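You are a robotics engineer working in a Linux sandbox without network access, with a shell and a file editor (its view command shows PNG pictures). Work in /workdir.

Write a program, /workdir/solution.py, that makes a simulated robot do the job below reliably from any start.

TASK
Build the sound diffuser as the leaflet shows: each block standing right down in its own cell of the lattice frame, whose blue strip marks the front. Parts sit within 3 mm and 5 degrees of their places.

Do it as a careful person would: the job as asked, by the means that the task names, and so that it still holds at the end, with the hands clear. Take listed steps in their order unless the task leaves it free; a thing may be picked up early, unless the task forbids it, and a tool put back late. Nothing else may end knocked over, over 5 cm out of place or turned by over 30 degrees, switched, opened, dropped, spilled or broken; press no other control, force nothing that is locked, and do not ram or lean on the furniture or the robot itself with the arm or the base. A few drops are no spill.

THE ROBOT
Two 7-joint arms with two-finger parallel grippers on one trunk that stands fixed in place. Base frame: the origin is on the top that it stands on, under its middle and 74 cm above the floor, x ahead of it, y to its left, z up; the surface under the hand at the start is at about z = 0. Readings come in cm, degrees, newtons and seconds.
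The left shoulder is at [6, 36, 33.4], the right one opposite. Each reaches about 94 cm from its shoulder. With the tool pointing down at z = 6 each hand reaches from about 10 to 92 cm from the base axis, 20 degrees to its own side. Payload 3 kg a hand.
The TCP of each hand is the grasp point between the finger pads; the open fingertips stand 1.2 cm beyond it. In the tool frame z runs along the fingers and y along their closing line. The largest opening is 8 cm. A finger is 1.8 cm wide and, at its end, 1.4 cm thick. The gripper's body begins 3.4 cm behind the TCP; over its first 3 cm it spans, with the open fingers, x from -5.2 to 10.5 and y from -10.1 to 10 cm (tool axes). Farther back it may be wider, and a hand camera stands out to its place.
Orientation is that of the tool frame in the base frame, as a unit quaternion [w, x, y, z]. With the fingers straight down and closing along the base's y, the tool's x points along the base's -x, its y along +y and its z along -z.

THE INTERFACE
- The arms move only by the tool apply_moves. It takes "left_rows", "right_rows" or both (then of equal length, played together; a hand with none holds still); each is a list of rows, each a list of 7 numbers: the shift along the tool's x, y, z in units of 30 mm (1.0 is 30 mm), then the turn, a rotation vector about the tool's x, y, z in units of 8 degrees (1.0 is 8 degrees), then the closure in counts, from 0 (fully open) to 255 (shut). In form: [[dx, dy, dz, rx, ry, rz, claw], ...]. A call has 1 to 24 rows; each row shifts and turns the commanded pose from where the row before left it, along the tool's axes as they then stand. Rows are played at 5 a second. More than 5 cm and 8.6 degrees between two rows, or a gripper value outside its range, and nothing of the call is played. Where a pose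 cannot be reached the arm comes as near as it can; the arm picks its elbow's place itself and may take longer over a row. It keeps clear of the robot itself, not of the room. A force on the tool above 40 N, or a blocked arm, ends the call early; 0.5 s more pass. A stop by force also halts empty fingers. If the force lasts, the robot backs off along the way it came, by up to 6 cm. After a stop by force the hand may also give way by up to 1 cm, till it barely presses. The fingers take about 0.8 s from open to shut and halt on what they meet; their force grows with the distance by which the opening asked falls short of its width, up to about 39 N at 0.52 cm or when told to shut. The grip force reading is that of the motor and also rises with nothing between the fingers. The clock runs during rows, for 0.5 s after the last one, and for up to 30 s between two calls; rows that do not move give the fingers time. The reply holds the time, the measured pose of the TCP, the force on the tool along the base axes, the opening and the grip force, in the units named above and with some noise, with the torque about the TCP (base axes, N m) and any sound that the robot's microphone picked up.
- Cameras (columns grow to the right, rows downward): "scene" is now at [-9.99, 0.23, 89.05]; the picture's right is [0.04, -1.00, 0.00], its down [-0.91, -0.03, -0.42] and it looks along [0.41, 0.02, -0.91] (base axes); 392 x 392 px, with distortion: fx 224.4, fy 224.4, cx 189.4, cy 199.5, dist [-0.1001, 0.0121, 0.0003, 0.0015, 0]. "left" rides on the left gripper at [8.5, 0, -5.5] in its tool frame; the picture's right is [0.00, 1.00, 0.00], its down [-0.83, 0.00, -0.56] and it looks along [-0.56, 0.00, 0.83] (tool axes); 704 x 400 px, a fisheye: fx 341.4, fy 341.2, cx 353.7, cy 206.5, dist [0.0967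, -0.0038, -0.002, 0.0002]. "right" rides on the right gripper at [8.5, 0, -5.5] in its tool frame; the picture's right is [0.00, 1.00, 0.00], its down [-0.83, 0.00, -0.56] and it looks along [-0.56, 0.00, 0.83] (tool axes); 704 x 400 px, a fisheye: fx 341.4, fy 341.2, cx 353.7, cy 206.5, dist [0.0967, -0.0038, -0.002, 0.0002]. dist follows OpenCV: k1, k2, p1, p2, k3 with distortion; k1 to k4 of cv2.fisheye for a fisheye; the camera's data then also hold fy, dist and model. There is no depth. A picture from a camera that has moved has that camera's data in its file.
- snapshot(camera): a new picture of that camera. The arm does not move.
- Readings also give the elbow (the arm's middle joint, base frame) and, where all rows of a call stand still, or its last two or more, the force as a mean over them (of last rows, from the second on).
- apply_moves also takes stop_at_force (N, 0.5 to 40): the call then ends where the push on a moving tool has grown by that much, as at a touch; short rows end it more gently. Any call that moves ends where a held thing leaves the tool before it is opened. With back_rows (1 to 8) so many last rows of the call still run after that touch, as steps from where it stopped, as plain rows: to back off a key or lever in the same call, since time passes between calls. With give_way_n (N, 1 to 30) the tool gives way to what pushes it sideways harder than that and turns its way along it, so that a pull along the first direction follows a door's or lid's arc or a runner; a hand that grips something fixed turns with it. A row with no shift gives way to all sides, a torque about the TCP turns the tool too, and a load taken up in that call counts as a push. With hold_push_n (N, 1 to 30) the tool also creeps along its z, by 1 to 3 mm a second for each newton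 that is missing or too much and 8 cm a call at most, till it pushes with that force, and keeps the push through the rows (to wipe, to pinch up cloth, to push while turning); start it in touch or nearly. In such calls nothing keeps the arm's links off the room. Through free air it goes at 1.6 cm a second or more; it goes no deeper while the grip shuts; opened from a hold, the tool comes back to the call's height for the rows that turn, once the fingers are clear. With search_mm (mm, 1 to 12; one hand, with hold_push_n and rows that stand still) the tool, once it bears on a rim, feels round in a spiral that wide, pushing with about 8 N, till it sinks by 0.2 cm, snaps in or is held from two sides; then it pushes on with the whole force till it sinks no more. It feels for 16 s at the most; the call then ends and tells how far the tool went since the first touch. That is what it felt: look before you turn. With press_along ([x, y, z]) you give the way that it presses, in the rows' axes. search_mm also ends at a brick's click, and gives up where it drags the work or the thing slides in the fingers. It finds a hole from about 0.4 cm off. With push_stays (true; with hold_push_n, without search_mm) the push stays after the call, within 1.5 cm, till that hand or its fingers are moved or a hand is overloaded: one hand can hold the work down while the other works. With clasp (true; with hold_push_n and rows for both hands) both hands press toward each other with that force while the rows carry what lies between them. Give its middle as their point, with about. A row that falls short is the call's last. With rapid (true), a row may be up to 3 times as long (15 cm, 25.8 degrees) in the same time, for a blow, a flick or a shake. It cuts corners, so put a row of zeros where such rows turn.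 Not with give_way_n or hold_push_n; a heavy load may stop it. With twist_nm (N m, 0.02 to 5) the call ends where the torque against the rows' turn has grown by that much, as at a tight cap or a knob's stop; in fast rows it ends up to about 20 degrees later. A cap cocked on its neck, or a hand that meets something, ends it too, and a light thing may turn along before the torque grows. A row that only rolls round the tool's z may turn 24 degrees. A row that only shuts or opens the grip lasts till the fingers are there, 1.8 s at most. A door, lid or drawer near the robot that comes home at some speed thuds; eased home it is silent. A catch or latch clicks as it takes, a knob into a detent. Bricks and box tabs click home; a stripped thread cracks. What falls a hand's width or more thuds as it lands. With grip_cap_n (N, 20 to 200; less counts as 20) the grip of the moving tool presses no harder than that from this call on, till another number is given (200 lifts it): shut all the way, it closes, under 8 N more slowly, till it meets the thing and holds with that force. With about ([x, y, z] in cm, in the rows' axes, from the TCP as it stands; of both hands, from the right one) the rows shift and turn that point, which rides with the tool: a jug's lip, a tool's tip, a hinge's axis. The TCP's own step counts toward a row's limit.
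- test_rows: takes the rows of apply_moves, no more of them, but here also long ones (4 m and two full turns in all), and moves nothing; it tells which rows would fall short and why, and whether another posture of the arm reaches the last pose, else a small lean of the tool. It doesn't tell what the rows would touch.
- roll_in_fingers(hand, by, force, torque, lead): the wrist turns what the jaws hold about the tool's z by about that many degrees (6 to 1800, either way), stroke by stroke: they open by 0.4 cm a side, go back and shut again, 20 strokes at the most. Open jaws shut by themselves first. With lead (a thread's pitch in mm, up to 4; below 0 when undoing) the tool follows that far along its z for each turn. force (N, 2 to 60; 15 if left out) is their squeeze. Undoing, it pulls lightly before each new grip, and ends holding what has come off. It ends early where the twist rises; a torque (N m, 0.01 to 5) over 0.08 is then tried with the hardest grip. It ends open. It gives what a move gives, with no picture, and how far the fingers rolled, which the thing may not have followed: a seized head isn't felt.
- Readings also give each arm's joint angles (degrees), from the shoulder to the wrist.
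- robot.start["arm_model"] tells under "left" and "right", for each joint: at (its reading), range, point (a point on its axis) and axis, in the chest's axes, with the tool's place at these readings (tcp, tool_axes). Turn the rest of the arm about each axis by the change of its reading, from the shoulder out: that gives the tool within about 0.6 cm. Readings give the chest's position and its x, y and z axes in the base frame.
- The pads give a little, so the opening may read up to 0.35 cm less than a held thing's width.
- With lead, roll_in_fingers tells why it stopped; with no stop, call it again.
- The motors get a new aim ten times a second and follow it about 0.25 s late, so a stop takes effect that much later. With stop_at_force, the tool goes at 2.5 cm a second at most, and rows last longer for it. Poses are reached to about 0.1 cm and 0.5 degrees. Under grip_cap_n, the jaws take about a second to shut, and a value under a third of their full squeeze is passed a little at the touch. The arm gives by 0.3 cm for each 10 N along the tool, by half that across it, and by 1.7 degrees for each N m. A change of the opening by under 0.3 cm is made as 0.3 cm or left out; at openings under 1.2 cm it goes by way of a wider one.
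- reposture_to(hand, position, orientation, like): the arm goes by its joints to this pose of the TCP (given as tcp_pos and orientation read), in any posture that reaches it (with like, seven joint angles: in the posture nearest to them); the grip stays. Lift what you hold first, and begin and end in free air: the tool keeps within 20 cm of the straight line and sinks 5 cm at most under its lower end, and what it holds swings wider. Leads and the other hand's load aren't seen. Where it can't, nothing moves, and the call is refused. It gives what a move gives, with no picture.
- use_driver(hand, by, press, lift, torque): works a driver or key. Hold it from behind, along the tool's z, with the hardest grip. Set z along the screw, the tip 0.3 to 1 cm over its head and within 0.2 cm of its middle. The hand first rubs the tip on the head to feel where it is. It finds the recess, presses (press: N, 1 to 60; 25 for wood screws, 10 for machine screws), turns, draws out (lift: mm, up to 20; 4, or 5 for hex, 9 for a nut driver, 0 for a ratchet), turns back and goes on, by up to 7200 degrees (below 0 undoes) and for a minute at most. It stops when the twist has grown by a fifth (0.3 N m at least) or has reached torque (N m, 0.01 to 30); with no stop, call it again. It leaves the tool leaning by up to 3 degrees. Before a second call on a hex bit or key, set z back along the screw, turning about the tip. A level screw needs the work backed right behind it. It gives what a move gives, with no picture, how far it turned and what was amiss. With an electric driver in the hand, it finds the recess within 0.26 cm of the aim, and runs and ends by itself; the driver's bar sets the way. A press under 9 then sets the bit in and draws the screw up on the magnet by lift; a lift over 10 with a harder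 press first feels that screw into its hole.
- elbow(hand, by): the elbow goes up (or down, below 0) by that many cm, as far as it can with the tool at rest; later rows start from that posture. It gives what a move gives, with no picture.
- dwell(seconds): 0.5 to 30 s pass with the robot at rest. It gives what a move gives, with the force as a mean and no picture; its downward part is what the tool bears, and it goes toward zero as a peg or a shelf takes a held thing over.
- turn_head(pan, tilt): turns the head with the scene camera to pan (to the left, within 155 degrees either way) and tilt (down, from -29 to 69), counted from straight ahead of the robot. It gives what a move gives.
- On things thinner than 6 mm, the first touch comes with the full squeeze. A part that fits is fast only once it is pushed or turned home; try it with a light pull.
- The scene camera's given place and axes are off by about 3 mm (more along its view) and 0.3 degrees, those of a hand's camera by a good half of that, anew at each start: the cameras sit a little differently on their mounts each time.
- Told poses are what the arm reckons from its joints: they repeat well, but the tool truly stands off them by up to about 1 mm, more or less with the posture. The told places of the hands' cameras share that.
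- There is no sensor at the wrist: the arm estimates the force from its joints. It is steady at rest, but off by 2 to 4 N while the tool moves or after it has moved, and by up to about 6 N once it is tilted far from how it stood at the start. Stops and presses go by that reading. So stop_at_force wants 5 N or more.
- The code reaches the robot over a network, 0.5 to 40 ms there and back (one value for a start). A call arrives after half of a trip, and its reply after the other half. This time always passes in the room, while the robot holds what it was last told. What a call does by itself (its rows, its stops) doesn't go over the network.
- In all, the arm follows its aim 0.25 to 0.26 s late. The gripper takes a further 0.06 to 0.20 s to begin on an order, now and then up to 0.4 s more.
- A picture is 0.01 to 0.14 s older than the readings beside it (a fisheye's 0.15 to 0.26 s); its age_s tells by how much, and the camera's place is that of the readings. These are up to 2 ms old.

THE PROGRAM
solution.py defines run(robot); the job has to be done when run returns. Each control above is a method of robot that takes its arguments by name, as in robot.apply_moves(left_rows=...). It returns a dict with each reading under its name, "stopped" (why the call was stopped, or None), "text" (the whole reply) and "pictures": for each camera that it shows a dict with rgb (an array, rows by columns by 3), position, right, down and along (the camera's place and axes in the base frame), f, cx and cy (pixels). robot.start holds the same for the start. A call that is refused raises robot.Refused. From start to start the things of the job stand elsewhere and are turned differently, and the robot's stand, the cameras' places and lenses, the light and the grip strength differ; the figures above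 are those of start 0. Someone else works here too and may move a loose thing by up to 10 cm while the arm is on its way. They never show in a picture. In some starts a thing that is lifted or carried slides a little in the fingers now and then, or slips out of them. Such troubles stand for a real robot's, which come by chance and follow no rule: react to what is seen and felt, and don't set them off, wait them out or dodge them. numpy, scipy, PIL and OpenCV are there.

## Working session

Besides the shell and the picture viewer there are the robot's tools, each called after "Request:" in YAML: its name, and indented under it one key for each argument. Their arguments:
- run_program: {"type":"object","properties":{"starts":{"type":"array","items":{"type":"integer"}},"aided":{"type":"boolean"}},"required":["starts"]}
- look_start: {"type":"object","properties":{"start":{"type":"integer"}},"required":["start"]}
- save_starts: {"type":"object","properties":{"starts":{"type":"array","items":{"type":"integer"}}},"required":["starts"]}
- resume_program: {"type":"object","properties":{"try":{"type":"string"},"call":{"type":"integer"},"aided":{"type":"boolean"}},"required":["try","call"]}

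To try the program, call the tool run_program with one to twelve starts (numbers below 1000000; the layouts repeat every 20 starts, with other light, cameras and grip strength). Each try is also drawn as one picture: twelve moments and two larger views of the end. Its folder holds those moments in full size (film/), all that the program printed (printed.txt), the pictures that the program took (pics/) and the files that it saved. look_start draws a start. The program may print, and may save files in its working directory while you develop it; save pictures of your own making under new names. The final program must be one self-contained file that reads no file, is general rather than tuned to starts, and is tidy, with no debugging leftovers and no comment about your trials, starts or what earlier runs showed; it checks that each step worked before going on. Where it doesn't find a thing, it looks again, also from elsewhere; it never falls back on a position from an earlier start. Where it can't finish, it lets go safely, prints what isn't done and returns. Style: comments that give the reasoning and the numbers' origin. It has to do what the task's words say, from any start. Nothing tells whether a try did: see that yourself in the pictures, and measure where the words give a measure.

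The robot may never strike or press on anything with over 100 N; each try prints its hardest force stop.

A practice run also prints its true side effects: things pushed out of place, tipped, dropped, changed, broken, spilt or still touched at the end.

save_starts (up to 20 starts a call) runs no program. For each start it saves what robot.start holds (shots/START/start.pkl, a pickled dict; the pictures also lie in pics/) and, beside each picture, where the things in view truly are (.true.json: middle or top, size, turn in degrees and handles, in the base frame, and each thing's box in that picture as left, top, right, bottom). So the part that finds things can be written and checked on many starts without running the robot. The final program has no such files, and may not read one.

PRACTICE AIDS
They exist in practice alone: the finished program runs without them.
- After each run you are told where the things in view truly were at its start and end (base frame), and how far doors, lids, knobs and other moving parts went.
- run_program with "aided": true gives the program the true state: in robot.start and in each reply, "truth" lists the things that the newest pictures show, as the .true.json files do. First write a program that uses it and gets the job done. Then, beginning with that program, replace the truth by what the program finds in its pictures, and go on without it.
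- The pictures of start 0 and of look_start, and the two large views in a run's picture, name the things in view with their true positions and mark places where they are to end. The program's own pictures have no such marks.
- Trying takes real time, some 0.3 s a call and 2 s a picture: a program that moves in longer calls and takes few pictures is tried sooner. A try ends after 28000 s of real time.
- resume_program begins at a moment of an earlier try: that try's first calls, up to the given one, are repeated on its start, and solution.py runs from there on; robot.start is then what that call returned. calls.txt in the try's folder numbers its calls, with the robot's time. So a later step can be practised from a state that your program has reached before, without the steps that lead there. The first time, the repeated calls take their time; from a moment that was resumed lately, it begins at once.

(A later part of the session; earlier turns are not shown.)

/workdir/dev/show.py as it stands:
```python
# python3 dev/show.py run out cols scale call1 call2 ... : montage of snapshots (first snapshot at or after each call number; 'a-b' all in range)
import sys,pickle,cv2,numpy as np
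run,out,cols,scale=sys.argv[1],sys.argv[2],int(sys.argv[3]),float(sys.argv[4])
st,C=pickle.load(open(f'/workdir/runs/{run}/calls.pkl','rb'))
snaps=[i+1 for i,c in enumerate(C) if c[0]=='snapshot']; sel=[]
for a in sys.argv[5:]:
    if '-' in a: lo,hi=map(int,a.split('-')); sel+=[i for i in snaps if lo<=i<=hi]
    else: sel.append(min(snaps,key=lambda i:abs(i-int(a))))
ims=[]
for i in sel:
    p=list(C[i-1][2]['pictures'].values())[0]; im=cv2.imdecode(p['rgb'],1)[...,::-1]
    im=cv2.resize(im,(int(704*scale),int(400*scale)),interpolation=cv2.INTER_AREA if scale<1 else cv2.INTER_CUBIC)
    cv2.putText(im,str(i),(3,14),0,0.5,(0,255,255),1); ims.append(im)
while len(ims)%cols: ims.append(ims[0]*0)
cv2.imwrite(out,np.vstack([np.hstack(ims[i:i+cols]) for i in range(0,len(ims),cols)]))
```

```bash
cd /workdir; grep -a "choose\|hunt\|aside\|down \|SOUND\|TROU\|gone\|REFU\|loose" runs/024_start16/notes.txt | cut -c1-190 | awk '$1<=560' | head -40; grep -a "^1[45][0-9] " runs/024_start17/notes.txt | cut -c1-150 | tail -22 | head -16; python3 dev/show.py 024_start16 /tmp/m.png 3 0.7 557-593
```

```text
 74   91.7 loose [('t', [34.1, -13.4], 0.74), ('t', [33.7, 18.2], 0.69), ('t', [34.1, 24.3], 0.48), ('t', [33.9, -24.3], 0.69), ('o', [27.2, -13.2], 0.77), ('o', [26.5, 18.8], 0.73), ('o', [
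 79  112.2 choose left white [ 21.29 -18.71   2.23] 179 tilt 0 depth 1.00 5.60 merit 1.38 seat  in_way 0 failed 0
114  164.1 choose right white [12.71  5.52  2.25] -144 tilt 12 depth 0.60 5.60 merit 0.32 seat  in_way 0 failed 0
146  208.9 choose right white [18.76 25.48  2.3 ] 164 tilt 12 depth 1.00 5.60 merit -1.71 seat  in_way 1 failed 0
147  208.9 choose right orange [26.29 25.15  3.54] 101 tilt 0 depth 0.60 4.70 merit -2.32 stand  in_way 0 failed 0
162  227.0 aside [ 3.  15.   3.5] 0 150 1 failed 0
164  229.6 SOUND ['heard: thud']
164  229.6 TROUBLE the block slipped out of the fingers
185  253.0 gone orange [ 27.33 -24.1    3.57] 0.00
202  272.2 hunt orange [25. 31.  5.] [24.05 31.83  2.  ] lean 89.81 q 0.87 3
202  272.2 hunt orange [25. 31.  7.] [24.29 31.8   3.29] lean 85.55 q 0.00 3
202  272.2 hunt orange [27. 19.  9.] [26.41 18.8   3.97] lean 3.22 q 0.00 3
219  320.6 hunt orange [ 1. 15. 19.] [-4.28 13.23 19.43] lean 88.33 q 0.12 3
219  320.6 hunt orange [ 1. 20. 19.] [-4.41 19.67 23.61] lean 24.60 q 0.08 3
219  320.6 hunt orange [-2. 18. 15.] [-5.18 20.54 17.75] lean 67.48 q 0.11 3
219  320.6 hunt orange [-2. 13. 15.] [-4.2  13.14 19.63] lean 35.70 q 0.11 3
223  356.2 choose right white [18.44 25.26  2.33] 168 tilt 12 depth 1.00 5.60 merit 0.74 seat  in_way 0 failed 0
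260  403.0 choose right white [ 8.15 -5.3   2.27] 3 tilt 48 depth 2.00 5.60 merit -3.13 stand  in_way 0 failed 0
275  423.5 aside [  9.   -18.     2.25] 0 60 48 failed 1
282  438.2 down [-0.01 -0.01  0.07]
291  451.8 choose left white [  9.07 -17.87   2.1 ] -119 tilt 0 depth 1.00 5.60 merit 1.39 seat  in_way 0 failed 0
326  506.8 choose right orange [24.05 31.83  2.  ] 129 tilt 6 depth 1.50 5.60 merit -5.32 lay  in_way 0 failed 0
344  527.4 aside [ 9.  18.   1.9] 90 120 6 failed 1
345  535.4 TROUBLE the block slipped out of the fingers
398  576.0 hunt orange [22. 32. 10.] [20.71 32.68  3.43] lean 0.86 q 0.71 2
398  576.0 hunt orange [22. 32. 10.] [21.22 32.5   3.65] lean 7.13 q 0.00 2
429  604.6 hunt orange [ 4. 20. 19.] [-0.95 18.67 16.66] lean 88.27 q 0.07 2
429  604.6 hunt orange [ 1. 17. 16.] [-1.54 19.33 16.11] lean 21.74 q 0.09 2
429  604.6 hunt orange [-2. 20. 13.] [-3.67 19.18 13.71] lean 17.93 q 0.09 2
446  640.0 hunt orange [27. 19.  9.] [26.47 18.92  4.11] lean 3.33 q 0.00 3
446  640.0 hunt orange [ 1. 23. 16.] [-4.27 20.49 15.09] lean 86.62 q 0.07 2
449  659.5 choose right orange [26.46 18.86  3.67] 170 tilt 12 depth 2.00 5.60 merit 1.38 seat  in_way 0 failed 0
488  735.2 choose left orange [ 27.15 -13.17   3.56] -179 tilt 12 depth 2.00 5.60 merit 1.36 seat  in_way 0 failed 0
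527  790.6 choose right orange [20.71 32.68  3.43] 131 tilt 23 depth 1.50 5.60 merit 0.20 seat  in_way 0 failed 0
556  830.8 TROUBLE no orange block can be taken
140  189.7 move left [32.95  9.22  9.52] -90 err [-0.3  0.2 -0.2] [0. 0. 0.] [-0.6, -1.1, -0.5] 3.76 None
141  190.8 trim [-0.04 -0.47 -0.  ]
142  192.4 move left [32.93  9.23  6.86] -90 err [ 0.09  0.21 -0.17] [0. 0. 0.] [-0.2, 0.4, -1.2] 3.76 None
143  193.5 trim [-0.13 -0.79 -0.  ]
144  194.2 move left [32.94  9.16  6.85] -90 err [ 0.3  0.  -0. ] [0. 0. 0.] [-0.7, 0.3, -0.7] 3.76 None
145  195.4 trim [-0.33  0.11 -0.  ]
146  196.9 move left [32.96  9.17  3.66] -90 err [ 0.5  -0.9  24.03] [-0.08  0.08  0.  ] [-0.1, -0.5, 0.7] 3.76 stopped in row 5 (left hand): the forc
146  196.9 foot [32.97  8.93  2.6 ] [ 0.8  -0.82 11.04]
147  203.8 feel_in it sank and bears again, or is held from two sides; the comm [-0.01, -0.24, 0.03] [-0.2, 1.3, -0.1]
147  203.8 foot2 [32.97  8.71  1.52] [ 0.77 -2.98  0.22]
148  204.8 grip 4.80 4.76 0.10 [-0.2, 0.1, -0.9] None
149  205.7 move left [33.01  8.84  9.48] -90 err [-0.06  0.38 -0.5 ] [0. 0. 0.] [0.9, 0.2, -0.8] 4.76 None
151  206.8 placed [ 0.6  -2.97 -0.58] 0.60 0.96
151  206.8 TROUBLE the block does not stand right in its cell
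152  208.9 move left [32.96  8.79 33.  ] -90 err [-1.15  0.79  0.46] [-0.24 -0.08 -0.08] [0.1, 0.7, 0.4] 4.76 None
153  211.2 repose left [59.0, -10.8, 1.1, 126.8, -11.8, 86.1, -26.7] None
```

View /tmp/m.png

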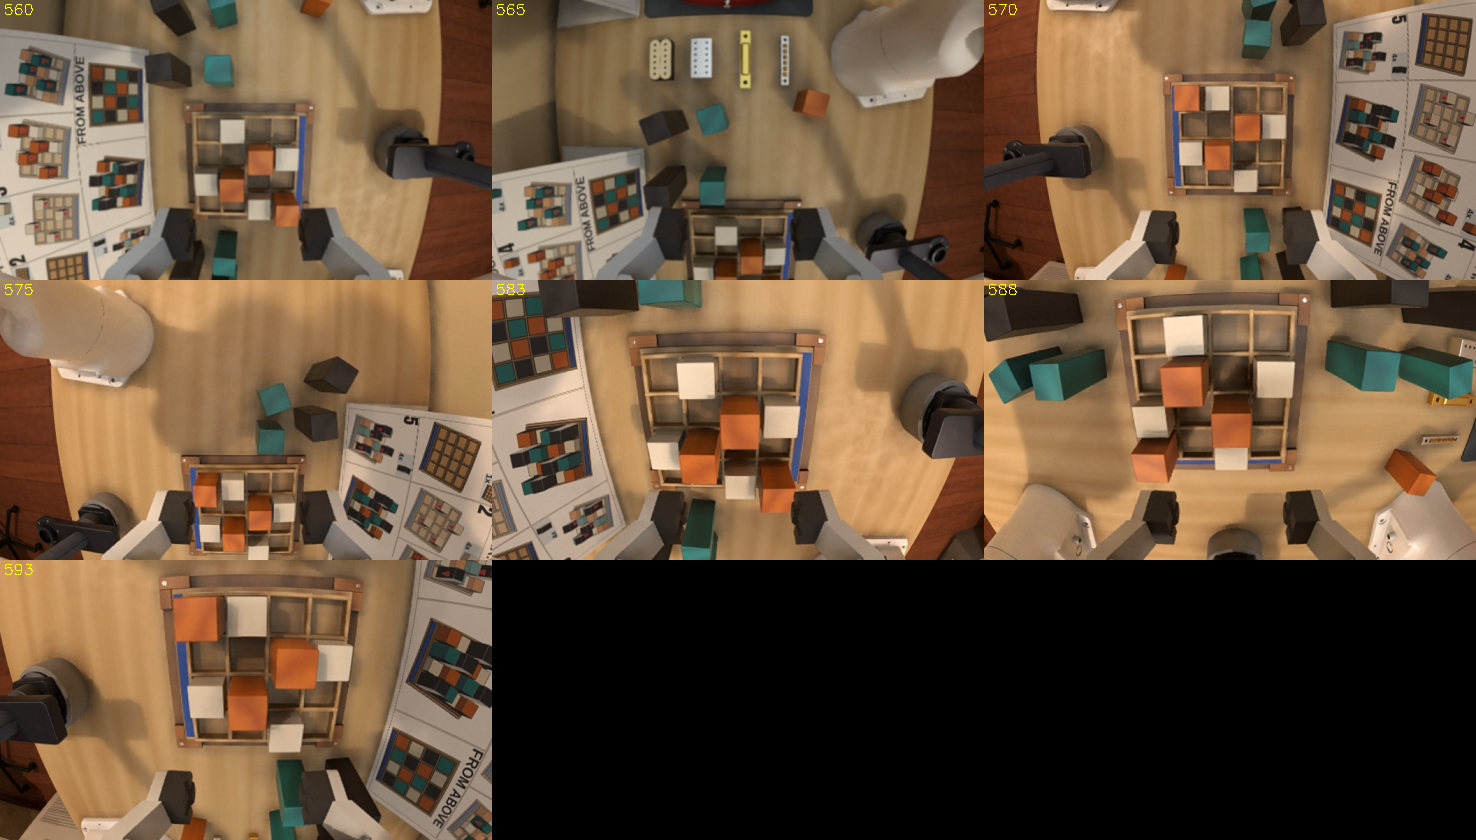

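```bash
cd /workdir && wc -l src/*.py dev/wrap.py dev/build.py && cat src/d_arm.py && cat dev/wrap.py dev/build.py
```

```text
  202 src/a_geometry.py
  282 src/b_vision.py
  222 src/c_blocks.py
  180 src/d_arm.py
  641 src/e_job.py
   60 dev/wrap.py
    8 dev/build.py
 1595 total

# ---------------------------------------------------------------- the arms

class Trouble(Exception):
    """A step went wrong in a way that another look and another try may mend."""


class Arm:
    """One arm, with its gripper and its camera. Its poses are corrected by its calibration."""

    def __init__(self, robot, name):
        self.robot, self.name, self.side = robot, name, 1 if name == "left" else -1
        self.shoulder = np.array(SHOULDER) * [1, self.side, 1]
        self.readings, self.claw = robot.start, 0
        self.mount, self.offset, self.gap, self.table = Pose(), Pose(), np.zeros(3), None

    def read(self, what):
        return self.readings[f"{self.name}_{what}"]

    @property
    def pose(self):
        w, x, y, z = self.read("orientation")
        return self.offset @ Pose(self.read("tcp_pos") + self.gap, Rotation.from_quat([x, y, z, w]).as_matrix())

    @property
    def opening(self):
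        return self.read("grip_width")

    @property
    def holds_block(self):
        """The pads give a little, so a held block reads up to 0.35 under its width."""
        return self.claw == SHUT and SIDE - 0.45 < self.opening < SIDE + 0.15

    def bearing(self, pose):
        x, y, _ = pose.place - self.shoulder
        return np.degrees(np.arctan2(y, x))

    def wrist(self, pose):
        """About how far the last joint stands from the middle of its range (-209 to 119) there."""
        return wrapped(pose.heading - self.bearing(pose) + 45 * self.side)

    def between(self, start, goal, stride=3.5, swing=8.0):
        """Poses on the straight way to a goal, turning the way round that the wrist allows."""
        turn = self.wrist(goal) - self.wrist(start) + wrapped(self.bearing(goal) - self.bearing(start))
        rest = rotation_vector(start.axes.T @ turned(z=-turn) @ goal.axes)
        shift = goal.place - start.place
        count = 1 + int(max(np.linalg.norm(shift) / stride, (abs(turn) + np.linalg.norm(rest)) / swing))
        return [Pose(start.place + part * shift, turned(z=part * turn) @ start.axes @ turned(*part * rest))
                for part in np.arange(1, count + 1) / count]

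    def rows(self, poses):
        steps = [last.inverse() @ pose for last, pose in zip([self.pose, *poses], poses)]
        return {f"{self.name}_rows": [[*map(float, step.place / 3), *map(float, rotation_vector(step.axes) / 8),
                                       self.claw] for step in steps]}

    def reaches(self, route):
        """Ask whether the arm can follow a route, in rows as like the real ones as 24 of them allow."""
        for coarse in (1, 1.5, 2, 3, 5, 8):
            poses = [pose for start, goal in zip([self.pose, *route], route)
                     for pose in self.between(start, goal, 3.5 * coarse, 8.0 * coarse)]
            if len(poses) <= 24:
                break
        reply = self.robot.test_rows(**self.rows(poses[:24]))
        note("test", reply["text"][:200]) #DEV
        return "fall short" not in reply["text"]

    def move(self, goal, feel=None, stride=3.5):
        """Go straight to a pose; with feel, only till a touch of that force. Tells if it got through."""
        while True:
            poses = self.between(self.pose, goal, stride)
            self.readings = self.robot.apply_moves(**self.rows(poses[:24]),
                                                   **({"stop_at_force": feel} if feel else {}))
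            note("move", self.name, goal.place, round(goal.heading), "err", (self.pose.place - goal.place) * 10, rotation_vector(self.pose.axes @ goal.axes.T), self.read("ft_force"), self.opening, self.readings["stopped"]) #DEV
            if self.claw == SHUT and self.opening < SIDE - 1:
                raise Trouble("the block slipped out of the fingers")
            if self.readings["stopped"] or len(poses) <= 24:
                return not self.readings["stopped"]

    def follow(self, route, feel=None):
        for goal in route:
            if goal is not route[-1] and goal.distance(self.pose) < 0.4:
                continue
            if not self.move(goal, feel):
                raise Trouble(self.readings["stopped"])
            if np.linalg.norm(self.pose.place - goal.place) > 1.5:
                raise Trouble("the arm fell short")

    def repose(self, goal, like):
        """Go by the joints to a pose, in the posture nearest to some joint angles."""
        if np.abs(np.subtract(self.read("joint angles"), like)).max() < 8:
            return
        # Such a move may sink 5 cm under its lower end and has to pass over the leaflets. It also
        # swings wide, so it begins well away from the wall.
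        for way in (UP * (33 - self.pose.place[2]), [min(0, 39 - self.pose.place[0]), 0, 0]):
            if max(way[2], -way[0]) > 1:
                self.move(self.pose.shifted(way))
        x, y, z, w = map(float, Rotation.from_matrix(goal.axes).as_quat())
        self.readings = self.robot.reposture_to(hand=self.name, position=goal.place.tolist(),
                                                orientation=[w, x, y, z], like=like)
        note("repose", self.name, self.read("joint angles"), self.readings["stopped"]) #DEV
        if self.readings["stopped"]:
            raise Trouble(self.readings["stopped"])

    def draw_back(self):
        """From the start's pose over the leaflets' tops (27 cm), away from the wall, and only then up."""
        clear = self.pose.at_height(max(self.pose.place[2], 30))
        back = clear.shifted([min(0, 50 - clear.place[0]), 0, 0])
        self.follow([clear, back], feel=12)
        self.follow([back.at_height(36)])

    def park(self):
        """Out to the side, with the shoulder's narrow face toward the work."""
        self.repose(tool_pose([39, 64 * self.side, 39], 0), [41, -59, -59, 129, -47, 91, 0])

    def get_ready(self):
        """Elbow up, and the camera looking down on the middle of the table."""
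        self.repose(camera_pose([30, 8 * self.side, 43], -90 * self.side, 25), [60, -11, 0, 127, -12, 86, -27])

    def forearm_end(self, pose):
        """The forearm's wide end: 21 cm behind the TCP and 8.8 cm off the tool's axis, on the shoulder's side."""
        x, y = unit(pose.inverse().apply(self.shoulder)[:2])
        return Box(pose @ Pose([8.8 * x, 8.8 * y, -21], [[x, -y, 0], [y, x, 0], UP]), [5, 12, 5])

    def strain(self, pose):
        """From 0 for an easy pose to 1 and more for one that is hardly to be reached."""
        # The arm can hold the forearm's end 20 to 72 cm from the shoulder.
        wrist = self.forearm_end(pose).pose.place - self.shoulder
        stretch, outward = np.linalg.norm(wrist), unit(pose.place - self.shoulder - UP * (pose.place - self.shoulder)[2])
        # With the elbow up, the arm's two links (33 and 39 cm) set how far the forearm slants outward.
        # The fingers can slant only 33 degrees more than that.
        forearm = 78 + np.degrees(np.arcsin(wrist[2] / stretch)
                                  - np.arccos(min(1, (39 ** 2 + stretch ** 2 - 33 ** 2) / (2 * 39 * stretch))))
        fingers = np.degrees(np.arcsin(pose.axes[:, 2] @ outward))
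        return (max(0, (24 - stretch) / 4, (stretch - 64) / 8) + max(0, fingers - forearm) / 20
                + (self.wrist(pose) / 170) ** 4)

    def trim(self, goal, point):
        """Bring a point of the tool's frame over its place at the goal.

        The arm's aim moves in steps of 1 mm, so only shifts by whole steps land where they should.
        """
        for _ in range(3):
            self.rest()
            miss = (goal.apply(point) - self.pose.apply(point)) * [1, 1, 0]
            note("trim", miss * 10) #DEV
            if np.abs(miss).max() < 0.058 or not self.move(self.pose.shifted(miss.round(1)), feel=8):
                break

    def rest(self):
        self.readings = self.robot.dwell(seconds=0.6)

    def feel_in(self):
        """Press down gently, and feel round in a small spiral till what is held sinks in."""
        self.readings = self.robot.apply_moves(**self.rows([self.pose] * 2), hold_push_n=8, search_mm=3,
                                               press_along=(-UP @ self.pose.axes).tolist())
        note("feel_in", str(self.readings["stopped"])[30:90], self.readings.get(f"the {self.name} tool went since the first touch"), self.read("ft_force")) #DEV

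    def grip(self, opening):
        self.claw = round(SHUT * (1 - opening / FULL_OPENING))
        self.readings = self.robot.apply_moves(**{f"{self.name}_rows": [[0] * 6 + [self.claw]]})
        note("grip", opening, self.opening, self.read("gripper_force"), self.read("ft_force"), self.readings["stopped"]) #DEV

    def look(self):
        # A picture is up to 0.26 s older than the pose that comes with it, so the arm rests first.
        self.rest()
        view = View(self.robot.snapshot(camera=self.name)["pictures"][self.name])
        # The camera's told place and the tool's differ by a millimetre; the camera's is calibrated.
        self.gap += view.told.place - (self.offset.inverse() @ self.pose).apply(CAMERA_IN_TOOL)
        view.pose = self.offset @ view.told @ self.mount
        view.fingers = carried(hand_boxes(self.opening)[:4], self.pose)
        if self.table is None:
            self.table = view.table_hue()
        view.table = self.table
        keep("view", pose=view.pose, fingers=view.fingers, table=view.table, tool=self.pose) #DEV
        return view


def camera_pose(place, heading, pitch=0.0):
    """The tool's pose that brings its camera to a place. At a pitch of 34 that looks straight down."""
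    return tool_pose(place, heading, pitch) @ Pose(-CAMERA_IN_TOOL)

# ===== DEV WRAPPER
import pickle as _pk, time as _tm, traceback as _tb
np.set_printoptions(linewidth=300, suppress=True, precision=2)
_LOG = []; _CALLS = []
def note(*a):
    _LOG.append("%3d %6.1f " % (len(_CALLS), _T[0]) + " ".join(("%.2f" % x) if isinstance(x, (float, np.floating)) else str(x) for x in a))
_T = [0.0]
def _raw(x):
    if isinstance(x, Block): return ("Block", x.colour, _raw(x.pose))
    if isinstance(x, Box): return ("Box", _raw(x.pose), x.half)
    if isinstance(x, Pose): return ("Pose", x.place.copy(), x.axes.copy())
    if isinstance(x, list): return [_raw(y) for y in x]
    return x
def keep(tag, **k):
    _CALLS[-1][2].setdefault("keep", {})[tag] = {a: _raw(b) for a, b in k.items()}
class _Rec:
    def __init__(s, r): s._r = r; s.start = r.start; s.Refused = r.Refused; s.tr = {}
    def __getattr__(s, name):
        def f(**k):
            try: r = getattr(s._r, name)(**k)
            except s.Refused as e:
                _CALLS.append((name, k, None)); note("REFUSED", name, e); raise
            _T[0] = r.get("time_s", _T[0])
            keep = {a: b for a, b in r.items() if a not in ("pictures", "truth")}
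            keep["pictures"] = {c: {a: (cv2.imencode(".png", np.asarray(b))[1] if a == "rgb" else b) for a, b in p.items()} for c, p in r.get("pictures", {}).items()}
            if name == "snapshot": keep["truth"] = r.get("truth")
            _CALLS.append((name, k, keep))
            snd = [l[:200] for l in str(r.get("text", "")).split("\n") if name not in ("snapshot", "test_rows") and not l.startswith(("left_", "right_", "time_s", "chest", "head pan", "left joints", "right joints", "stopped", "stops so far", "hardest press", "the left tool went", "the right tool went")) and l]
            if snd: note("SOUND", snd)
            return r
        return f
DROP = 0.0
SALT = 0
_RND = [None]; _DROPS = [0]
def dev_drop(job, way):
    if _RND[0] is None: _RND[0] = np.random.default_rng([SALT, int(abs(job.robot.start["left_tcp_pos"][1]) * 100)])
    r = _RND[0]
    if r.random() >= DROP: return
    arm = job.arm; arm.follow(way[:1])
    poses = [p for a, b in zip(way, way[1:]) for p in arm.between(a, b)]
    n = int(r.random() ** 0.7 * len(poses))
    if n: arm.readings = job.robot.apply_moves(**arm.rows(poses[:min(n, 24)]))
    if n > 24: arm.readings = job.robot.apply_moves(**arm.rows(poses[24:min(n, 48)]))
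    n = min(n, 48)
    rows = arm.rows((poses[n:] + poses[-1:] * 3)[:3])
    for row in list(rows.values())[0]: row[6] = 90
    note("FAKEDROP", job.held.colour, job.held.carried_by(arm.pose).foot); _DROPS[0] += 1
    arm.readings = job.robot.apply_moves(**rows)
    arm.rest(); arm.grip(0)
    raise Trouble("fake slip")
_run = run
def run(robot):
    t = _tm.process_time()
    try: _run(_Rec(robot))
    except Exception:
        note("CRASH", _tb.format_exc()); print(_LOG[-1][-300:])
    open("notes.txt", "w").write("\n".join(_LOG) + "\n")
    _pk.dump(({a: b for a, b in robot.start.items() if a != "pictures"}, _CALLS), open("calls.pkl", "wb"))
    print("cpu %d robot %d calls %d troubles %d" % (_tm.process_time() - t, _T[0], len(_CALLS), sum("TROUBLE" in l for l in _LOG)), "drops", _DROPS[0], "slid", sum("SLID" in l for l in _LOG))
import glob,sys
src="\n".join(open(f).read() for f in sorted(glob.glob('/workdir/src/*.py')))
if len(sys.argv)>1 and sys.argv[1]=='final':
    src="".join(l for l in src.splitlines(True) if not l.rstrip().endswith('#DEV'))
else:
    src+=open('/workdir/dev/wrap.py').read()
    if len(sys.argv)>2: src=src.replace('DROP = 0.0','DROP = '+sys.argv[1]).replace('SALT = 0','SALT = '+sys.argv[2])
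compile(src,'solution.py','exec'); open('/workdir/solution.py','w').write(src); print(len(src.splitlines()),'lines')
```

```bash
cd /workdir && cat src/a_geometry.py src/b_vision.py
```

```text
"""Build the sound diffuser: sixteen blocks into a lattice frame, as the leaflet shows.

The program finds the frame, reads the plan off the leaflet, calibrates each arm against the
lattice, and then sets the blocks in, the short ones first. A cell leaves a block 1 mm of play
on each side, so every block is measured again in the fingers before it is lowered, and is
lowered by feel. Lengths are in cm, angles in degrees, forces in N.
"""
import collections
import contextlib
import functools
import itertools

import cv2
import numpy as np
from scipy.ndimage import gaussian_filter, gaussian_filter1d
from scipy.spatial.transform import Rotation

# The kit, as measured. The lengths stand in the order of the leaflet's steps.
SIDE, ROUNDING = 3.8, 0.1         # a block's width, and the radius of its edges
LENGTH = {"white": 4.5, "orange": 7.0, "teal": 9.5, "black": 12.0}
PITCH, WALL = 4.4, 0.4            # of the lattice; a cell is 4.0 wide
FLOOR, RIM = 1.5, 3.0             # heights of the cells' floor and of the walls' tops
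STRIP_LENGTH, STRIP_AHEAD = 17.2, 9.9   # the blue strip, and its distance from the frame's middle
JIG_HALF, JIG_TOP = 11.8, 1.8     # the screwed-down jig that holds the frame
SHEET = (43.0, 30.5)              # the leaflet's width and height
SHEET_LEAN = 30.0                 # it leans back this far from the vertical
PLAN_PITCH = 2.3                  # the squares of its view "from above"
PLAN_OFF_MIDDLE = 13.0            # that view's middle lies this far right of the sheet's

# What the hand keeps off, as opposite corners of boxes, measured from the frame's middle.
SURROUNDINGS = (((34, -100, 0), (60, 100, 100)),      # the wall behind the bench, with its foam
                ((-10, -45, 0), (18, -32, 1.2)),      # on the right, another kit's small parts,
                ((-13, -100, 0), (19, -45, 7)),       # its body
                ((19, -100, 0), (34, -45, 28)))       # and its leaflet

# The robot, from its description.
SHOULDER = (6.0, 36.0, 33.4)
FULL_OPENING, SHUT = 8.0, 255     # in cm, and in the gripper's counts
FINGERTIP = 1.2                   # the tips stand this far beyond the TCP
CAMERA_IN_TOOL = np.array([8.5, 0.0, -5.5])
TOOL_DOWN = np.diag([-1.0, 1.0, -1.0])
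UP = np.array([0.0, 0.0, 1.0])
HEADINGS = (0, 90, 180, 270)


# ---------------------------------------------------------------- geometry

def turned(x=0.0, y=0.0, z=0.0):
    """The matrix of a rotation vector given in degrees."""
    return Rotation.from_rotvec([x, y, z], degrees=True).as_matrix()


def rotation_vector(matrix):
    return Rotation.from_matrix(matrix).as_rotvec(degrees=True)


def wrapped(angle):
    return (angle + 180) % 360 - 180


def unit(vectors):
    return vectors / (np.linalg.norm(vectors, axis=-1, keepdims=True) + 1e-12)


class Pose:
    """A place and three axes (the columns of a matrix); a @ b is b as seen from a's parent."""

    def __init__(self, place=(0, 0, 0), axes=np.eye(3)):
        self.place, self.axes = np.array(place, float), np.array(axes, float)

    def __matmul__(self, other):
        return Pose(self.apply(other.place), self.axes @ other.axes)

    def apply(self, points):
        return np.asarray(points) @ self.axes.T + self.place

    def inverse(self):
        return Pose(-self.place @ self.axes, self.axes.T)

    def shifted(self, by):
        return Pose(self.place + by, self.axes)

    def at_height(self, z):
        return Pose([self.place[0], self.place[1], z], self.axes)

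    def nudged(self, change):
        """Shifted along and turned about its own axes by six numbers."""
        return self @ Pose(change[:3], turned(*change[3:]))

    def distance(self, other):
        """How far apart two poses are, counting a turn by what it moves at 10 cm."""
        return np.linalg.norm(self.apply(10 * np.eye(3)) - other.apply(10 * np.eye(3)), axis=1).max()

    @property
    def heading(self):
        """The turn about the vertical, read off the y axis (a tool's closing line)."""
        return np.degrees(np.arctan2(-self.axes[0, 1], self.axes[1, 1]))

    @property
    def tilt(self):
        """How far the z axis (a tool's fingers) is from pointing straight down."""
        return np.degrees(np.arccos(np.clip(-self.axes[2, 2], -1, 1)))


def tool_pose(place, heading, pitch=0.0):
    """Fingers down. At heading 0 they close along y and the camera is on the robot's side."""
    return Pose(place, turned(z=heading) @ TOOL_DOWN @ turned(y=pitch))


class Box:
    def __init__(self, pose, half):
        self.pose, self.half = pose, np.array(half, float)

    @staticmethod
    def between(low, high):
        low, high = np.array(low, float), np.array(high, float)
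        return Box(Pose((low + high) / 2), np.abs(high - low) / 2)

    def carried_by(self, pose):
        return Box(pose @ self.pose, self.half)

    def corners(self):
        return self.pose.apply(np.array(list(itertools.product((-1, 1), repeat=3))) * self.half)


class Block(Box):
    """A block; its z axis runs along its length."""

    def __init__(self, colour, pose):
        super().__init__(pose, [SIDE / 2, SIDE / 2, LENGTH[colour] / 2])
        self.colour = colour

    @staticmethod
    def standing(colour, foot, heading):
        return Block(colour, Pose(foot + UP * LENGTH[colour] / 2, turned(z=heading)))

    def carried_by(self, pose):
        return Block(self.colour, pose @ self.pose)

    @property
    def top(self):
        return self.pose.apply([0, 0, self.half[2]])

    @property
    def foot(self):
        return self.pose.apply([0, 0, -self.half[2]])

    @property
    def lean(self):
        return min(self.pose.tilt, 180 - self.pose.tilt)


# The eight turns that leave a block looking as it did.
LIKE_TURNS = [Pose(axes=turned(x=flip) @ turned(z=heading)) for flip in (0, 180) for heading in HEADINGS]


@functools.lru_cache
def hand_boxes(opening):
    """The gripper in its tool frame: pads, slanting fingers, body, camera boom, wrist."""
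    boxes = []
    for side in (-1, 1):
        inner = side * opening / 2
        boxes.append(Box.between([-0.9, inner, -0.6], [0.9, inner + side * 1.5, FINGERTIP]))
        boxes.append(Box.between([-1.1, inner, -3.4], [1.1, inner + side * 2.7, -0.6]))
    return boxes + [Box.between([-2.6, -10.2, -11.0], [2.6, 10.2, -3.4]),
                    Box.between([-5.3, -1.8, -9.0], [10.6, 1.8, -4.3]),
                    Box.between([-6.0, -6.0, -24.0], [6.0, 6.0, -10.5])]


def carried(boxes, pose):
    return [box.carried_by(pose) for box in boxes]


def stacked(boxes):
    return (np.array([box.pose.place for box in boxes]), np.array([box.pose.axes for box in boxes]),
            np.array([box.half for box in boxes]))


def gaps(boxes, obstacles, plenty):
    """Each obstacle's least gap to some boxes (up to plenty), by separating axes; below 0 is overlap."""
    least = np.full(len(obstacles), plenty, float)
    if not obstacles:
        return least
    (place_a, axes_a, half_a), (place_b, axes_b, half_b) = stacked(boxes), stacked(obstacles)
    reach_a = (np.abs(axes_a) * half_a[:, None]).sum(2)
    reach_b = (np.abs(axes_b) * half_b[:, None]).sum(2)
    apart = np.abs(place_a[:, None] - place_b) - reach_a[:, None] - reach_b
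    a, b = np.nonzero(apart.max(2) < plenty)
    if len(a):
        rows_a, rows_b = axes_a[a].transpose(0, 2, 1), axes_b[b].transpose(0, 2, 1)
        crossed = np.cross(rows_a[:, :, None], rows_b[:, None]).reshape(-1, 9, 3)
        tests = unit(np.concatenate([rows_a, rows_b, crossed], 1))
        gap = (np.abs((tests * (place_a[a] - place_b[b])[:, None]).sum(2))
               - (np.abs(tests @ axes_a[a]) * half_a[a][:, None]).sum(2)
               - (np.abs(tests @ axes_b[b]) * half_b[b][:, None]).sum(2))
        gap[np.abs(tests).sum(2) < 0.5] = -np.inf       # parallel edges give no axis
        np.minimum.at(least, b, gap.max(1))
    return least


def clearance(boxes, obstacles, plenty=3.0):
    return gaps(boxes, obstacles, plenty).min(initial=plenty)

# ---------------------------------------------------------------- pictures

def soft(value, threshold, width):
    """A smooth step from 0 to 1 round the threshold."""
    return 0.5 + 0.5 * np.tanh((value - threshold) / width)


def pick(image, pixels):
    """The image's values at pixel places of any shape, interpolated."""
    flat = np.asarray(pixels, np.float32).reshape(-1, 2)
    padded = np.pad(flat, ((0, -len(flat) % 1024 + 1024), (0, 0))).reshape(-1, 1024, 2)
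    values = cv2.remap(image, padded, None, cv2.INTER_LINEAR, borderMode=cv2.BORDER_REPLICATE)
    return values.reshape(-1, *image.shape[2:])[:len(flat)].reshape(pixels.shape[:-1] + image.shape[2:])


def grid(first, second):
    return np.meshgrid(first, second, indexing="ij")


class View:
    """One picture, with the camera's pose and the fingers that stand in it."""

    def __init__(self, shot, fingers=()):
        self.told = Pose(shot["position"], Rotation.from_matrix(
            np.array([shot["right"], shot["down"], shot["along"]]).T).as_matrix())
        self.pose, self.fingers = self.told, list(fingers)
        self.focal, self.middle = np.array([shot["f"], shot["fy"]]), np.array([shot["cx"], shot["cy"]])
        self.lens, self.fisheye = np.array(shot["dist"], float), shot["model"] == "fisheye"
        rgb = np.asarray(shot["rgb"], np.float32)
        self.size = np.array(rgb.shape[1::-1])
        # Blur spreads light, not grey values: only in linear light does an edge lie unbiased.
        self.light = (rgb / 255) ** 2.2
        # Hues are log(red/green) and log(blue/green), which shade hardly alters, and log(green).
        logs = np.log(cv2.GaussianBlur(rgb, (0, 0), 1.0 if self.fisheye else 0.6) + 4)
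        self.hues = np.dstack([logs[..., 0] - logs[..., 1], logs[..., 2] - logs[..., 1], logs[..., 1]])
        self.table = None                 # the table's hue in this camera, once it is known

    def project(self, points, pose=None):
        pose = pose or self.pose
        x, y, z = np.moveaxis((points - pose.place) @ pose.axes, -1, 0)
        if self.fisheye:
            radius = np.hypot(x, y) + 1e-9
            angle = np.minimum(np.arctan2(radius, z), 1.5)
            scale = angle * np.polyval([*self.lens[::-1], 1], angle * angle) / radius
            x, y = x * scale, y * scale
        else:
            k1, k2, p1, p2, k3 = self.lens
            x, y = x / np.maximum(z, 0.1), y / np.maximum(z, 0.1)
            r2 = x * x + y * y
            scale = np.polyval([k3, k2, k1, 1], r2)
            x, y = (x * scale + 2 * p1 * x * y + p2 * (r2 + 2 * x * x),
                    y * scale + 2 * p2 * x * y + p1 * (r2 + 2 * y * y))
        return np.stack([x, y], -1) * self.focal + self.middle

    def inside(self, pixels, border=4):
        return ((pixels > border) & (pixels < self.size - 1 - border)).all(-1)

    def sees(self, points, boxes=(), margin=0.15):
        """Which points lie in the picture with no finger and none of the boxes before them."""
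        seen = self.inside(self.project(points))
        if not seen.any():
            return seen
        middle = points.reshape(-1, 3).mean(0)
        extent, sight = np.linalg.norm(points - middle, axis=-1).max(), middle - self.pose.place
        for box in [*self.fingers, *boxes]:
            to_box = box.pose.place - self.pose.place
            beside = to_box - sight * np.clip(to_box @ sight / (sight @ sight), 0, 1)
            if np.linalg.norm(beside) > extent + np.linalg.norm(box.half + margin):
                continue
            origin, rays = -to_box @ box.pose.axes, (points - self.pose.place) @ box.pose.axes + 1e-9
            near, far = (-box.half - margin - origin) / rays, (box.half + margin - origin) / rays
            enter, leave = np.minimum(near, far).max(-1), np.maximum(near, far).min(-1)
            seen &= ~((enter < leave) & (enter < 1) & (leave > 0))
        return seen

    def hues_at(self, points):
        return pick(self.hues, self.project(points))

    def table_hue(self):
        """Most of the work area is bare table: its median hue holds this camera's colour cast."""
        x, y = grid(np.arange(0.0, 55), np.arange(-40.0, 41))
        points = np.stack([x, y, 0 * x], -1)
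        return np.median(self.hues_at(points)[self.sees(points)], 0)


def likeness(colour, hues):
    """From 0 to 1, how far hues (less the table's) are those of a block of this colour."""
    red, blue, level = np.moveaxis(hues, -1, 0)
    if colour == "teal":          # red -0.4 to -0.9
        return soft(-red, 0.27, 0.08)
    if colour == "orange":        # red 0.26 to 0.65; the guitar's lacquer lies beyond
        return soft(red, 0.2, 0.05) * soft(-red, -0.85, 0.08) * soft(-blue, -0.05, 0.05)
    if colour == "black":         # level -0.5 to -1.8, without hue
        return soft(-level, 0.42, 0.1) * soft(-np.abs(red + 0.04), -0.24, 0.05)
    # White is bluer (blue less red 0.25 to 0.37) and brighter than the table, on its upper faces.
    return soft(blue - red, 0.17, 0.05) * soft(level, -0.05, 0.15) * soft(red, -0.3, 0.05)


class Edges:
    """Where a picture shows the edges that a model expects at some points.

    With walls set, only a fall of brightness along `outward` counts, else any change of colour.
    """

    def __init__(self, view, points, along, outward, reach, walls=False):
        pixels = view.project(points)
        tangent = view.project(points + along) - pixels
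        self.normal = unit(tangent)[:, ::-1] * [1, -1]
        self.normal *= np.sign(((view.project(points + 0.1 * outward) - pixels) * self.normal).sum(1)
                               + 1e-9)[:, None]
        steps = np.arange(-reach - 2.5, reach + 2.6, 0.5)
        patch = (pixels[:, None, None] + self.normal[:, None, None] * steps[:, None, None]
                 + tangent[:, None, None] * np.linspace(-1, 1, 9)[:, None])
        profile = pick(view.light, patch).mean(2)
        slope = 2 * gaussian_filter1d(profile, 1.4, axis=1, order=1) / (profile.mean(1, keepdims=True) + 0.001)
        if walls:
            strength = -slope.mean(2)
        else:                     # hue counts more than brightness, which shadows change too
            strength = np.sqrt(slope.mean(2) ** 2 + 5 * slope.var(2))
        best = 5 + (strength * np.exp(-0.35 * (steps / reach) ** 2))[:, 5:-5].argmax(1)
        before, peak, after = (strength[np.arange(len(best)), best + k] for k in (-1, 0, 1))
        bend = before - 2 * peak + after - 1e-9
        between = 0.5 * (before - after) / bend
        self.offset = steps[best] + 0.5 * np.clip(between, -1, 1)
        self.found = pixels + self.normal * self.offset[:, None]
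        # A slope of 0.04 per pixel is about what grain and wood figure reach.
        self.weight = np.clip((peak - 0.03) / 0.07, 0, 1) * (bend < 0) * (np.abs(between) < 1.2)

    def misses(self, pixels):
        return ((pixels - self.found) * self.normal).sum(1)


def adjust(misses, weights, values, spread, tolerance):
    """Robust least squares on edge misses (pixels), holding the values near 0 by their spread."""
    base = misses(values)
    slopes = np.array([(misses(values + 0.01 * step) - base) / 0.01 for step in np.eye(len(values))]).T
    prior, change = np.diag(np.asarray(spread, float) ** -2), np.zeros(len(values))
    for _ in range(6):
        # Neighbouring points share their errors, so each counts as good to one pixel only.
        weight = weights / (1 + ((base + slopes @ change) / tolerance) ** 2) ** 2
        change = -np.linalg.solve(slopes.T * weight @ slopes + prior, slopes.T * weight @ base + prior @ values)
    return values + change


# ---------------------------------------------------------------- the frame
# The frame's pose lies on the table under its middle, with x away from the blue strip.

def wall_edges():
    """Points on both edges of every wall's top, between the crossings: place, along, outward."""
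    places, alongs, outwards = [], [], []
    for across, along in (np.eye(3)[[0, 1]], np.eye(3)[[1, 0]]):
        for wall, cell, part, side in itertools.product(range(-2, 3), range(4), (-0.2, 0.2), (-1, 1)):
            places.append(across * (wall * PITCH + side * WALL / 2)
                          + along * (cell - 1.5 + part) * PITCH + UP * RIM)
            alongs.append(along * 0.8)
            outwards.append(across * side)
    return np.array(places), np.array(alongs), np.array(outwards)


def wall_contrast(view, frame):
    """How much brighter the walls' tops are than what lies beside them, were the frame there."""
    places, _, outwards = wall_edges()
    on, off = frame.apply(places - outwards * WALL / 2), frame.apply(places + outwards * 0.3)
    contrast = np.clip(view.hues_at(on)[:, 2] - view.hues_at(off)[:, 2], -0.3, 0.3)
    return (contrast * view.sees(on)).mean()


def find_frame(view):
    """The frame's rough pose from its blue strip, or None. The leaflet's strips are far shorter."""
    xs, ys = np.arange(0, 65, 0.2), np.arange(-40, 40, 0.2)
    x, y = grid(xs, ys)
    points = np.stack([x, y, FLOOR + 0 * x], -1)
    hues = view.hues_at(points) - view.table
    blue = (hues[..., 1] > 0.6) & (hues[..., 1] - hues[..., 0] > 0.8) & view.sees(points)
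    count, labels = cv2.connectedComponents(blue.astype(np.uint8))
    frames = []
    for label in range(1, count):
        spots = points[labels == label][:, :2]
        if len(spots) < 100:
            continue
        across, along = np.linalg.eigh(np.cov(spots.T))[1].T
        if abs(np.ptp(spots @ along) - STRIP_LENGTH) > 2.0 or (spots @ across).std() > 0.7:
            continue
        for back in (across, -across):
            frames.append(Pose([*(spots.mean(0) + back * STRIP_AHEAD), 0],
                               turned(z=np.degrees(np.arctan2(back[1], back[0])))))
    shifts = [[a, b, 0, 0, 0, c] for a in np.arange(-0.8, 0.9, 0.2) for b in np.arange(-0.8, 0.9, 0.2)
              for c in (-2, -1, 0, 1, 2)]
    best = max((frame.nudged(shift) for frame in frames for shift in shifts),
               key=lambda frame: wall_contrast(view, frame), default=None)
    return best if best and wall_contrast(view, best) > 0.06 else None


def lattice_edges(view, frame, boxes, reach):
    """The points of the walls' edges that a picture can show, and where it does show them."""
    places, alongs, outwards = wall_edges()
    seen = view.sees(frame.apply(places), boxes, 0.4)
    return places[seen], Edges(view, frame.apply(places[seen]), alongs[seen] @ frame.axes.T,
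                               outwards[seen] @ frame.axes.T, reach, walls=True)


def frame_as_seen(view, frame, boxes):
    """The frame's pose in this very picture: an arm's error changes by some 0.5 mm with its posture."""
    values = np.zeros(6)
    for reach in (3, 2):
        places, edges = lattice_edges(view, frame.nudged(values), boxes, reach)
        values = adjust(lambda change: edges.misses(view.project(frame.nudged(change).apply(places))),
                        edges.weight, values, [0.05, 0.05, 0.03, 0.03, 0.03, 0.15], 1.0)
    return frame.nudged(values)


def calibrate(views, frame, boxes):
    """Fit an arm's pictures of the lattice to the frame's pose.

    Two small errors explain them all: the camera's on its mount, and the arm's own, which near
    the frame is one rigid shift. Returns both, and the share of edges within a pixel.
    """
    spread = [0.15] * 3 + [0.15] * 3 + [0.4, 0.4, 0.1, 0.08, 0.08, 0.8]

    def errors(values):
        return Pose().nudged(values[:6]), frame.nudged(values[6:]) @ frame.inverse()

    def misses(values):
        mount, offset = errors(values)
        return np.concatenate([edges.misses(view.project(frame.apply(places), offset @ view.told @ mount))
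                               for view, (places, edges) in zip(views, measured)])

    values = np.zeros(12)
    for reach in (7, 6, 4, 3, 2, 2):
        mount, offset = errors(values)
        for view in views:
            view.pose = offset @ view.told @ mount
        measured = [lattice_edges(view, frame, boxes, reach) for view in views]
        weights = np.concatenate([edges.weight for _, edges in measured])
        values = adjust(misses, weights, values, spread, reach / 2)
    return (*errors(values), (weights * (np.abs(misses(values)) < 1)).sum() / max(weights.sum(), 200))


# ---------------------------------------------------------------- the leaflet

def read_plan(view, frame):
    """Find the leaflet's view "from above" and read it: (plan, the sheet as a box), or None.

    The picture is laid flat on planes behind the frame. The plan is a grid of sixteen plain
    squares over a blue bar, four of each colour; its printed size tells the right plane.
    plan[row, column] counts from the back and from the left, as the leaflet is read.
    """
    step = PLAN_PITCH / 12
    rise, across = grid(np.arange(20, -3, -step), np.arange(35, -35, -step))
    cells = list(itertools.product(range(4), repeat=2))
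    best_score, best = 0.1, None
    for distance, heading in itertools.product(np.arange(13.0, 27), (-10, -5, 0, 5, 10)):
        sheet = frame @ Pose([distance, 0, 0], turned(z=heading) @ turned(y=SHEET_LEAN))
        points = sheet.apply(np.stack([0 * rise, across, rise], -1))
        hues = view.hues_at(points)
        mean = cv2.blur(hues, (9, 9))
        mottle = np.sqrt(np.maximum(cv2.blur(hues ** 2, (9, 9)) - mean ** 2, 0).sum(2))
        bar = cv2.blur(hues[..., 1] - hues[..., 0], (41, 1))

        def part(image, row, column):
            return image[row:len(image) - 50 + row, column:image.shape[1] - 40 + column]

        squares = np.array([part(mean, 12 * row, 12 * column) for row, column in cells])
        by_red = np.argsort(squares[..., 0], 0)
        red = np.take_along_axis(squares[..., 0], by_red, 0)
        level = np.sort(np.take_along_axis(squares[..., 2], by_red[4:12], 0), 0)
        margin = np.minimum.reduce([red[4] - red[3], red[12] - red[11], level[4] - level[3],
                                    part(bar, 45, 18) - (squares[..., 1] - squares[..., 0]).mean(0)])
        mottled = np.mean([part(mottle, 12 * row, 12 * column) for row, column in cells], 0)
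        score = np.minimum(margin, 0.3) - mottled
        at = np.unravel_index(score.argmax(), score.shape)
        if score[at] > best_score:
            best_score, order = score[at], by_red[:, at[0], at[1]]
            greys = sorted(order[4:12], key=lambda index: squares[index][at][2])
            colours = ["teal"] * 4 + ["black"] * 4 + ["white"] * 4 + ["orange"] * 4
            plan = {cells[index]: colour for index, colour in zip([*order[:4], *greys, *order[12:]], colours)}
            middle = across[at] - 1.5 * PLAN_PITCH + PLAN_OFF_MIDDLE
            # The box is made thick, to take in the stand behind the sheet.
            best = plan, Box(sheet @ Pose([8, middle, SHEET[1] / 2]), [8.5, SHEET[0] / 2 + 1, SHEET[1] / 2 + 0.5])
    return best
```

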